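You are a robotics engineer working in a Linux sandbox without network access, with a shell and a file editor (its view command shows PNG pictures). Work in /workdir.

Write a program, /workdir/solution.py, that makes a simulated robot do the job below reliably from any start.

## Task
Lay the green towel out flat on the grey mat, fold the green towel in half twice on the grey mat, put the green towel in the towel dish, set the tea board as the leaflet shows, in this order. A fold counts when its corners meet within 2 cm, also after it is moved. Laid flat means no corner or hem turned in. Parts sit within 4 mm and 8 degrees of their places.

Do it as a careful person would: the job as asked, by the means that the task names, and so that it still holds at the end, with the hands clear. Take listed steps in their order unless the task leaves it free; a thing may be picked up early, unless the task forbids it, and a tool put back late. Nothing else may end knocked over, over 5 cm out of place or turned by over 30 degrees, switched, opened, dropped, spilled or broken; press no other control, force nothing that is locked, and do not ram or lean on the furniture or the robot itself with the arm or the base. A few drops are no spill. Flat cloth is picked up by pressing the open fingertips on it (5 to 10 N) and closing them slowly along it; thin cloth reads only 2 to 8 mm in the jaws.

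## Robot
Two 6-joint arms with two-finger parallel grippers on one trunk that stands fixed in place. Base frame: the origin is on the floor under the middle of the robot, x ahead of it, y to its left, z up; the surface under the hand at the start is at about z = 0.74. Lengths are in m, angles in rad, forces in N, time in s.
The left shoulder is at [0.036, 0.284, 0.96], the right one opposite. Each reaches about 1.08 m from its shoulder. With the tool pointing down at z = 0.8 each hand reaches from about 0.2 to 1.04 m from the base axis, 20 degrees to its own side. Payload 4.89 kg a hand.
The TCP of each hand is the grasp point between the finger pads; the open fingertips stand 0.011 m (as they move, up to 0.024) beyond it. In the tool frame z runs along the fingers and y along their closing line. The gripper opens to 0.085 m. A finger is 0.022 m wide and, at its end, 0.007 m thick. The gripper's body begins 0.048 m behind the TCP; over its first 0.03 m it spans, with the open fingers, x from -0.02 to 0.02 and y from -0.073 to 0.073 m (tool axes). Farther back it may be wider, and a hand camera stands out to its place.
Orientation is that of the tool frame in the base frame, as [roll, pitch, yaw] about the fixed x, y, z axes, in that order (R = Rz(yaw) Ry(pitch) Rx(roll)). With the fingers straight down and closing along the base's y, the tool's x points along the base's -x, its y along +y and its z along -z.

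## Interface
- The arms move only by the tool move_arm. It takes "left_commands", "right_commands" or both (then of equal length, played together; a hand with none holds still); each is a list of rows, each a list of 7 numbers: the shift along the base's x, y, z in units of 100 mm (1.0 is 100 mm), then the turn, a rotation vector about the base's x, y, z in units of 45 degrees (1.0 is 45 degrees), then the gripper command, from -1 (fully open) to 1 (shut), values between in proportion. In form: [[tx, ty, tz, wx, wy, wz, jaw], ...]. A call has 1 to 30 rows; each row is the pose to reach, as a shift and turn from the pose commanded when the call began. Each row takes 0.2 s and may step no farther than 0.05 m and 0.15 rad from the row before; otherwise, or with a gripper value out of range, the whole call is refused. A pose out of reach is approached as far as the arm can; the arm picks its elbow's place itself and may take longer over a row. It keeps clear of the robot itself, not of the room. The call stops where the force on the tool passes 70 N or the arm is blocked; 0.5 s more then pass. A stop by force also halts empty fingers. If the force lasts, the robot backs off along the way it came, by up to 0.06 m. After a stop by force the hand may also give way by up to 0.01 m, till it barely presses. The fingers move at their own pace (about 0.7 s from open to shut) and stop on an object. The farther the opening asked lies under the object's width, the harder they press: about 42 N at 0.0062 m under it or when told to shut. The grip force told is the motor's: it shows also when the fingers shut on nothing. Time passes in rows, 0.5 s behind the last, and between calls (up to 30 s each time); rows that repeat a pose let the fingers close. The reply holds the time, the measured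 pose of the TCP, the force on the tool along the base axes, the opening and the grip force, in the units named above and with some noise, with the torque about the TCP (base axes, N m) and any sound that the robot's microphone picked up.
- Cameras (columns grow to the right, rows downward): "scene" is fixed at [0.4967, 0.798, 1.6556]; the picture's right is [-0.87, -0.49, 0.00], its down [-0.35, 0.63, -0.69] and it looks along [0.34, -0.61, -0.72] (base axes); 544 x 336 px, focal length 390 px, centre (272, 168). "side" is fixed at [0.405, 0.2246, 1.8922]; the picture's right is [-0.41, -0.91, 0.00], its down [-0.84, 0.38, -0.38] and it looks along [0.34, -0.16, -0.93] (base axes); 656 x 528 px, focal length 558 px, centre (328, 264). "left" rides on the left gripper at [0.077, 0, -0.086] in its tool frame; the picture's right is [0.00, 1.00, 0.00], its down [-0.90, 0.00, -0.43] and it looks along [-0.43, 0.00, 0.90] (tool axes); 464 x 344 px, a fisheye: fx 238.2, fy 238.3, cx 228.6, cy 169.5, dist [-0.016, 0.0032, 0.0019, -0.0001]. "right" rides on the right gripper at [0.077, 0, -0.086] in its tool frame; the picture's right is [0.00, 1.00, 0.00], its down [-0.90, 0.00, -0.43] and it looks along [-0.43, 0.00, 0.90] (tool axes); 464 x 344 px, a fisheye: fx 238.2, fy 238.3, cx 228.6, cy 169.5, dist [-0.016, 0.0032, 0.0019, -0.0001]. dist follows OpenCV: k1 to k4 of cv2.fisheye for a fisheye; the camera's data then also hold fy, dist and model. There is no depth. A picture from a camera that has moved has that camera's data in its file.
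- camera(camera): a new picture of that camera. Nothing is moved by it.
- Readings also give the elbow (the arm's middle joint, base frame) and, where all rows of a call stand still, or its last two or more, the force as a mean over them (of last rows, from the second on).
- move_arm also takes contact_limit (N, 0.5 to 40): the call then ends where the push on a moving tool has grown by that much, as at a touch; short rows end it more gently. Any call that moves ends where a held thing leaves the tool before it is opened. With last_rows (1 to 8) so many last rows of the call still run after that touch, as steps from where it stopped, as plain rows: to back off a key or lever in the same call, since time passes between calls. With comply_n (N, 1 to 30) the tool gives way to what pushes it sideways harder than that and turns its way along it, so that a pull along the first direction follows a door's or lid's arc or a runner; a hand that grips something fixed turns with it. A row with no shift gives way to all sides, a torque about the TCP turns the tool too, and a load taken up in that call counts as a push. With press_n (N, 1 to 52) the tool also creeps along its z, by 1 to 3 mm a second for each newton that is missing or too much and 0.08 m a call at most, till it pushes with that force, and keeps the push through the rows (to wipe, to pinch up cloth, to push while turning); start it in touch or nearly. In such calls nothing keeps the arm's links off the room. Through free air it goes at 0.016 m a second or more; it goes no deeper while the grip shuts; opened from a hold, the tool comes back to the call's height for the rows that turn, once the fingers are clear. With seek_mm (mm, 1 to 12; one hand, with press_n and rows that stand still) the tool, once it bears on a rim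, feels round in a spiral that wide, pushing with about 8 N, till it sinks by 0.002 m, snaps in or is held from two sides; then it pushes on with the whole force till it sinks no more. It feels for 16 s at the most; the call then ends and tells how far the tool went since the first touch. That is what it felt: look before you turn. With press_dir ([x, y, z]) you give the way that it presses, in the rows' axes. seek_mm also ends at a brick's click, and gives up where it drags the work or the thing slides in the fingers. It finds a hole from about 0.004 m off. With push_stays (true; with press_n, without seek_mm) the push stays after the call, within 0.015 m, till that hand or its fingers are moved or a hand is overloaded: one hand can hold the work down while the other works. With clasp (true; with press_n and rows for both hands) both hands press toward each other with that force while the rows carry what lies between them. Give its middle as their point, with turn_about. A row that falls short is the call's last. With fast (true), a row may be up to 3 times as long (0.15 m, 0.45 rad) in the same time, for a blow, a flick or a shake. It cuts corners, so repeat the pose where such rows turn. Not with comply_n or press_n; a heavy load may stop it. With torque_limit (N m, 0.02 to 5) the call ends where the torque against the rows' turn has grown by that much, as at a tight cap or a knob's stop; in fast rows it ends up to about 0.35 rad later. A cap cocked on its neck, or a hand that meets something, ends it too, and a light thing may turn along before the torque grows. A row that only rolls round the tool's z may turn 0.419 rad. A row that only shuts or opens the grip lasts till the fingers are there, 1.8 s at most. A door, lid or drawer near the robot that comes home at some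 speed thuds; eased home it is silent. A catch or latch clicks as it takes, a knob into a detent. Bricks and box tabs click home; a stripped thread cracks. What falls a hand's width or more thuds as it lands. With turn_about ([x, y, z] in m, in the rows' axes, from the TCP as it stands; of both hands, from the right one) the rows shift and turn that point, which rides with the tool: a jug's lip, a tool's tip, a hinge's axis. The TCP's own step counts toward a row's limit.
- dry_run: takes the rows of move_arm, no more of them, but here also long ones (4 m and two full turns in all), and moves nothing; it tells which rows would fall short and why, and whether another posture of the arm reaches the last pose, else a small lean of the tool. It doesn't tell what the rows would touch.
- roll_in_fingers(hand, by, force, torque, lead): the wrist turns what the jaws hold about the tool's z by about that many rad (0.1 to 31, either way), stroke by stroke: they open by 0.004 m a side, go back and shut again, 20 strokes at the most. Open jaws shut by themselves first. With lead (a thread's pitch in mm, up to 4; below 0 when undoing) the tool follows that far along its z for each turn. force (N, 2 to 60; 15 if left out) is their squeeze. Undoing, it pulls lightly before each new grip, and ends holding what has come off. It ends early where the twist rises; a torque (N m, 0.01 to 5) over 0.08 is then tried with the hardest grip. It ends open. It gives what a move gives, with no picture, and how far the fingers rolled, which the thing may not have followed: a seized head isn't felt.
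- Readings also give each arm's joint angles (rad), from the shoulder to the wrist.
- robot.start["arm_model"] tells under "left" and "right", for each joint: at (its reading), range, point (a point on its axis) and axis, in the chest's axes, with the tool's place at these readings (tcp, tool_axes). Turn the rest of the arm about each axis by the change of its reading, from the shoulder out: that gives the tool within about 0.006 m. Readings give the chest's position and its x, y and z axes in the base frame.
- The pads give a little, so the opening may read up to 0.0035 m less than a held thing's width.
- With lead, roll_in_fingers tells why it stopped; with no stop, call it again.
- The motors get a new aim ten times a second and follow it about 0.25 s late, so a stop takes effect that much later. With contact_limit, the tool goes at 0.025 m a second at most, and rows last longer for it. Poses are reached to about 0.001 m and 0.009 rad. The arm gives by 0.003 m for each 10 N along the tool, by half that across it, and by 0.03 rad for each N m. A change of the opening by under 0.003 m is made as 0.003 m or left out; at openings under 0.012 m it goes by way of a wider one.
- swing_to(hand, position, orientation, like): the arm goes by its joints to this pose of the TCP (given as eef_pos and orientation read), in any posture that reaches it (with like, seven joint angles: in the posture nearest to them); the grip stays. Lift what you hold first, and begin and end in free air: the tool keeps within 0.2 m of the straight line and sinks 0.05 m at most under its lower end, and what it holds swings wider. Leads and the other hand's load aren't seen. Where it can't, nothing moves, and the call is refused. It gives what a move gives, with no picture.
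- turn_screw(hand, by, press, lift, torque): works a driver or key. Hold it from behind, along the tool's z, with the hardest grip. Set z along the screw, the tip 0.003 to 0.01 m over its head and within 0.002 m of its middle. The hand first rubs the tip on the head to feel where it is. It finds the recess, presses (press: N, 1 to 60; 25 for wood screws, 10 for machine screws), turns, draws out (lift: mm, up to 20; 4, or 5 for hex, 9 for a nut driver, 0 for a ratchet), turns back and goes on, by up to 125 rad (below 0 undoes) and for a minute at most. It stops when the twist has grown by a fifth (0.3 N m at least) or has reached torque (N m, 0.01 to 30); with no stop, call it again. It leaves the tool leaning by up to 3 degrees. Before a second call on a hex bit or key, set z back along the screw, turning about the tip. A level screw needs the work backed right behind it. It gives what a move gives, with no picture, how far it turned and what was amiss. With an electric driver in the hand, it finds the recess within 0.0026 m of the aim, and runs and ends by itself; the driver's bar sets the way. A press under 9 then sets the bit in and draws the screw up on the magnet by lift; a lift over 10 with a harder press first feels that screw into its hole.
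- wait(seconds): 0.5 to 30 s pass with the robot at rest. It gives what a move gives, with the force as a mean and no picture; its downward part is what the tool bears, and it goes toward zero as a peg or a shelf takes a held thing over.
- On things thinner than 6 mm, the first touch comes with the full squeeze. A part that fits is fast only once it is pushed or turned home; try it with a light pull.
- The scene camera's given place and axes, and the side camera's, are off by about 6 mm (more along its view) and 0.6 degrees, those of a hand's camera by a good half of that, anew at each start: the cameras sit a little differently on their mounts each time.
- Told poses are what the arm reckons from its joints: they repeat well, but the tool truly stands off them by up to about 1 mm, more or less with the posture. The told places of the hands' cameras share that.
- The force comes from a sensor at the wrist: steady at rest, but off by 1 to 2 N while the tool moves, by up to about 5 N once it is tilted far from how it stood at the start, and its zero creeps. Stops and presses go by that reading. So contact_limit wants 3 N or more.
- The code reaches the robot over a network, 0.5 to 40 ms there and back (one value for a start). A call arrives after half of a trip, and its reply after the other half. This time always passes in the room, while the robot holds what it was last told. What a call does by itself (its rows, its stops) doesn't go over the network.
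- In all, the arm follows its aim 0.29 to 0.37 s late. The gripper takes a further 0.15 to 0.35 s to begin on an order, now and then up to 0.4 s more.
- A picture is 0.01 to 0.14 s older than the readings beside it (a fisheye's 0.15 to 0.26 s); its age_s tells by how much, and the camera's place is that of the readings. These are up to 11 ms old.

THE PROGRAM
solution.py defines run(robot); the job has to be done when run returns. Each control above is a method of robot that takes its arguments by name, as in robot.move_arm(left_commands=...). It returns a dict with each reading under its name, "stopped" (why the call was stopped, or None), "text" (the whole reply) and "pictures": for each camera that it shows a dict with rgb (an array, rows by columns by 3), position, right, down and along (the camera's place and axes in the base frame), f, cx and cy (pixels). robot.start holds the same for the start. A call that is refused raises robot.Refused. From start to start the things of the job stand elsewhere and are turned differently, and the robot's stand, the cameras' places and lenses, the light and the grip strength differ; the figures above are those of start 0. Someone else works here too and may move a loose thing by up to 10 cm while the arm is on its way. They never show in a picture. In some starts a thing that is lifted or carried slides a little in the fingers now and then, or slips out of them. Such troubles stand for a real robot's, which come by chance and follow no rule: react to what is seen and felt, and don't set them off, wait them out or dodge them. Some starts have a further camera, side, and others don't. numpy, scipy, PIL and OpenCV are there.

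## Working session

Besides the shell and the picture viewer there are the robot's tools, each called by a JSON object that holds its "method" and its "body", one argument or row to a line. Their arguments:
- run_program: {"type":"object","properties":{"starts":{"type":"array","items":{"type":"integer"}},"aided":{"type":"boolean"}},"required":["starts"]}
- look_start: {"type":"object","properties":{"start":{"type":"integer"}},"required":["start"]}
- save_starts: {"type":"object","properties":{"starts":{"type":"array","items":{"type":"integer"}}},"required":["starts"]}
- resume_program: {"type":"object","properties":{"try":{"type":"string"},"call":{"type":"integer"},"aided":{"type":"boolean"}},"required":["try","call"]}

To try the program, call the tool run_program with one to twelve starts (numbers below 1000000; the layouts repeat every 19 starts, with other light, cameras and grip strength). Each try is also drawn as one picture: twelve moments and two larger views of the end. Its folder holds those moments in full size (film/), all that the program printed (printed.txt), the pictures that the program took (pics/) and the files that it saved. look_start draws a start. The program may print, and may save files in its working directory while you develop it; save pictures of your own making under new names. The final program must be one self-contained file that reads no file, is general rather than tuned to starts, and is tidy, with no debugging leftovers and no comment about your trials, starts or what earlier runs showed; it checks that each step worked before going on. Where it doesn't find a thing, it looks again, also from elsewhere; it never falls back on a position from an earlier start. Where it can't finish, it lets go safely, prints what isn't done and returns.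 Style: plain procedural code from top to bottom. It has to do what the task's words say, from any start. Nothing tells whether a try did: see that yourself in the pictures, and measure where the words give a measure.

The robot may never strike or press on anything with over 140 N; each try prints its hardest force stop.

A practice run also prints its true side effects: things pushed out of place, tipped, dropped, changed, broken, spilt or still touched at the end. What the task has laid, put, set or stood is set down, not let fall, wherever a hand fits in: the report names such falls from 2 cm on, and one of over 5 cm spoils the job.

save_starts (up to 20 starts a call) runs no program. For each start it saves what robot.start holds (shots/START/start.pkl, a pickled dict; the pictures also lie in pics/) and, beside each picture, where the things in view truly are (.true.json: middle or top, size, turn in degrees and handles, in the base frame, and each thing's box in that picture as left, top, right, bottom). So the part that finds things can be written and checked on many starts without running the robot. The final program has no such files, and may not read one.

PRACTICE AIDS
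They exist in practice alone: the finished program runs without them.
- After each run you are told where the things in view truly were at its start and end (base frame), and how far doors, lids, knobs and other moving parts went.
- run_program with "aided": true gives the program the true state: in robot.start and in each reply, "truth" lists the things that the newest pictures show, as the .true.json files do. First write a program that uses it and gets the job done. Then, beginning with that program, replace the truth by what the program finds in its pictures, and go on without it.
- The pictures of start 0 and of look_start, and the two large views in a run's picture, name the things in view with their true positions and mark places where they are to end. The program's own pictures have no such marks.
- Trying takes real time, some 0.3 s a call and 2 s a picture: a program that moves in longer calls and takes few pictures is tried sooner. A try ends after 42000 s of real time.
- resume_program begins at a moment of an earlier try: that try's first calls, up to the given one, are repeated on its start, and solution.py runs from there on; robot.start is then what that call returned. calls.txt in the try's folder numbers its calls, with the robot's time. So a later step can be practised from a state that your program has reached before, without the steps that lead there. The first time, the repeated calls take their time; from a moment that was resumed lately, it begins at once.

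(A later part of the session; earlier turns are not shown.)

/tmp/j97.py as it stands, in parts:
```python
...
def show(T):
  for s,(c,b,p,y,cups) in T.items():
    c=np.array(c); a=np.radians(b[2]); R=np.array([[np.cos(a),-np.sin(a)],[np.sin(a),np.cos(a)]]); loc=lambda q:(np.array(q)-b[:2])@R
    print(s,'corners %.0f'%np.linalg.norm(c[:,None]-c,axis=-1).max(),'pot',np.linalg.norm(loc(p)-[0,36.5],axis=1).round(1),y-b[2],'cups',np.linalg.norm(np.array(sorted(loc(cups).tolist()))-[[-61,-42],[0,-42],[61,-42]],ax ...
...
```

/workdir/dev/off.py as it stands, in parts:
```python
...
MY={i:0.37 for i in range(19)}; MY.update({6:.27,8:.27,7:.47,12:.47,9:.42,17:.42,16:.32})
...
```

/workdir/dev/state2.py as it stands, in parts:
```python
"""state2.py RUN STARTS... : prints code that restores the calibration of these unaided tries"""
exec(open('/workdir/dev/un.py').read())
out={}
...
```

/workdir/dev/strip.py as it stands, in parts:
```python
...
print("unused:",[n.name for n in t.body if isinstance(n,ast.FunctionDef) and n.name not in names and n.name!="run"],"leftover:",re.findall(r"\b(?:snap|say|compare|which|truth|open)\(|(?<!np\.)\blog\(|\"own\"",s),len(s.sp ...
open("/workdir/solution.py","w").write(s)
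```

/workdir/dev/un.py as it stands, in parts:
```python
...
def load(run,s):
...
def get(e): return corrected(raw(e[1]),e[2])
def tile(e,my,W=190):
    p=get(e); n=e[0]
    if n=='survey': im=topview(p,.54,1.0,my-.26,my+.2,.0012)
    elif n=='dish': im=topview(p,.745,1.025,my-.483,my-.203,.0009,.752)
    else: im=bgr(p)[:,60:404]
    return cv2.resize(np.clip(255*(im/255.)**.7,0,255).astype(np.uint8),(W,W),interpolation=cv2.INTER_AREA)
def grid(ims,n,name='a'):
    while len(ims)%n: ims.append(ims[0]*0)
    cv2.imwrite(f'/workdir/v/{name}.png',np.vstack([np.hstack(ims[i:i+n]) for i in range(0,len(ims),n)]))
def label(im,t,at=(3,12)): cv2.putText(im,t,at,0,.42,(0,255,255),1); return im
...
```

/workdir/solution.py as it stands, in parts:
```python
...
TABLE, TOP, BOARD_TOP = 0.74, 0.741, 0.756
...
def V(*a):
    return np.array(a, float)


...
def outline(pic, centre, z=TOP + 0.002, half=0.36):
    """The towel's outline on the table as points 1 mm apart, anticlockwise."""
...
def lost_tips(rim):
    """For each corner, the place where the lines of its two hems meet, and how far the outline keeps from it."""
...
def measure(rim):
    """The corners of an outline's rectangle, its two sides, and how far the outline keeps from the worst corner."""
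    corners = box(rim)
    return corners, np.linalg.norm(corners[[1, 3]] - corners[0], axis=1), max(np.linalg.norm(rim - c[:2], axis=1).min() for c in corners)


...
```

```bash
cd /workdir; cd /tmp; python3 -c "
from j97 import show
show({213:([[826,119,753],[826,124,748],[828,130,748],[832,130,745]],(676,117,-179),[(677,80),(677,81),(677,81)],-179,[(738,159),(674,158),(614,160)])})"
cd /workdir; cmp solution.py runs/098_start213/solution.py && cmp solution.py runs/097_start204/solution.py && echo same; grep -n -i "open(\|truth\|pickle\|log(\"\|snap(\|imwrite\|start [0-9]" solution.py | head
cat > /tmp/y2.py <<'E'
exec(open('/workdir/dev/un.py').read()); exec(open('/workdir/solution.py').read())
ims=[]
for run,s in [('097',s) for s in(204,205,206,208,209,210,211,212)]+[('098',213)]:
    my=MY[s%19]; a=[x for x in load(run,s) if any(e[0]=='dish' for e in x)][-1]; names=[e[0] for e in a]
    b=[e for e in a[:names.index('margin')] if e[0]=='survey']; rim=outline(get(b[-2]),V(.81,my,0))
    print(s,'flat sides',(measure(rim)[1]*1000).round(),'tips',[round(x*1000) for _,x in lost_tips(rim)])
    f=cv2.imread(f'/workdir/runs/{run}_start{s}/film.png')
    ims+=[label(tile(b[-2],my,175),str(s)),tile(b[-1],my,175),cv2.resize(f[620:1000,130:510],(175,175),interpolation=cv2.INTER_AREA)]
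grid(ims,9)
E
rm -f v/a.png; python3 /tmp/y2.py
```

```text
213 corners 15 pot [0.6 0.6 0.6] 0 cups [2.  1.6 2.1]
same
204 flat sides [315. 310.] tips [2, 1, 2, 2]
205 flat sides [312. 312.] tips [2, 2, 5, 5]
206 flat sides [316. 310.] tips [2, 7, 1, 7]
208 flat sides [317. 314.] tips [4, 5, 4, 4]
209 flat sides [316. 313.] tips [3, 4, 3, 2]
210 flat sides [317. 316.] tips [3, 1, 0, 4]
211 flat sides [315. 310.] tips [2, 4, 3, 4]
212 flat sides [313. 309.] tips [0, 1, 1, 4]
213 flat sides [315. 310.] tips [1, 0, 2, 3]
```

View /workdir/v/a.png

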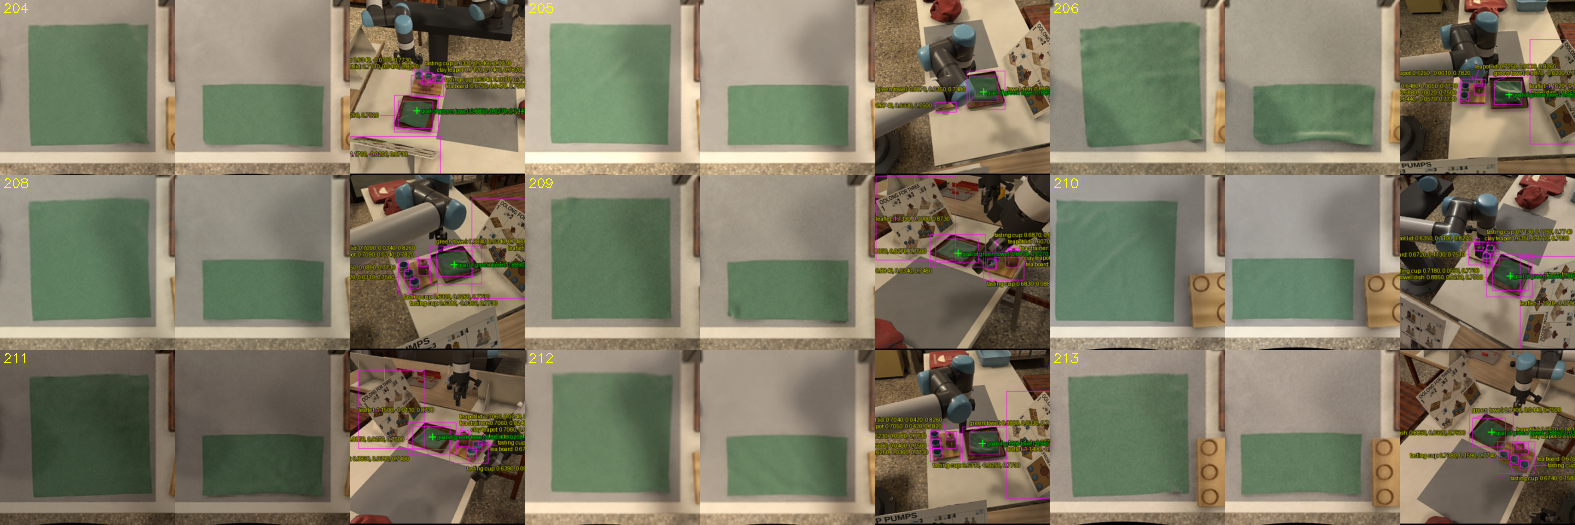

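```bash
cd /workdir; cat > /tmp/y3.py <<'E'
exec(open('/workdir/dev/un.py').read()); exec(open('/workdir/solution.py').read())
ims=[]
for run,s in [('097',s) for s in(204,205,206,208,209,210,211,212)]+[('098',213)]:
    my=MY[s%19]; a=[x for x in load(run,s) if any(e[0]=='dish' for e in x)][-1]; e=[e for e in a if e[0]=='dish'][-1]
    print(s,(measure(outline(get(e),V(.885,my-.343,0),TOP+.008,.2))[1]*1000).round(),end='; ')
    ims.append(label(tile(e,my,270),str(s)))
    if s==206: extra=label(tile([e for e in a if e[0]=='cornerdish'][-1],my,270),'206 corner')
grid(ims+[extra],5)
E
rm -f v/a.png; python3 /tmp/y3.py
```

```text
204 [156. 150.]; 205 [153. 154.]; 206 [161. 146.]; 208 [159. 156.]; 209 [153. 154.]; 210 [156. 152.]; 211 [155. 155.]; 212 [152. 153.]; 213 [156. 158.]; 
```

View /workdir/v/a.png

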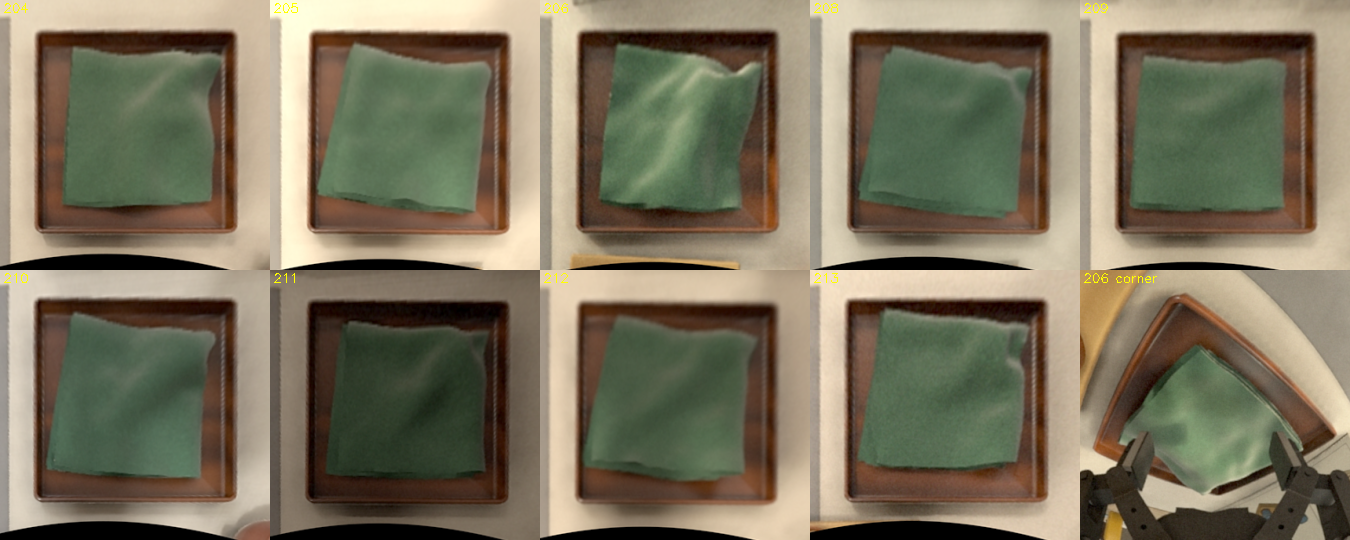

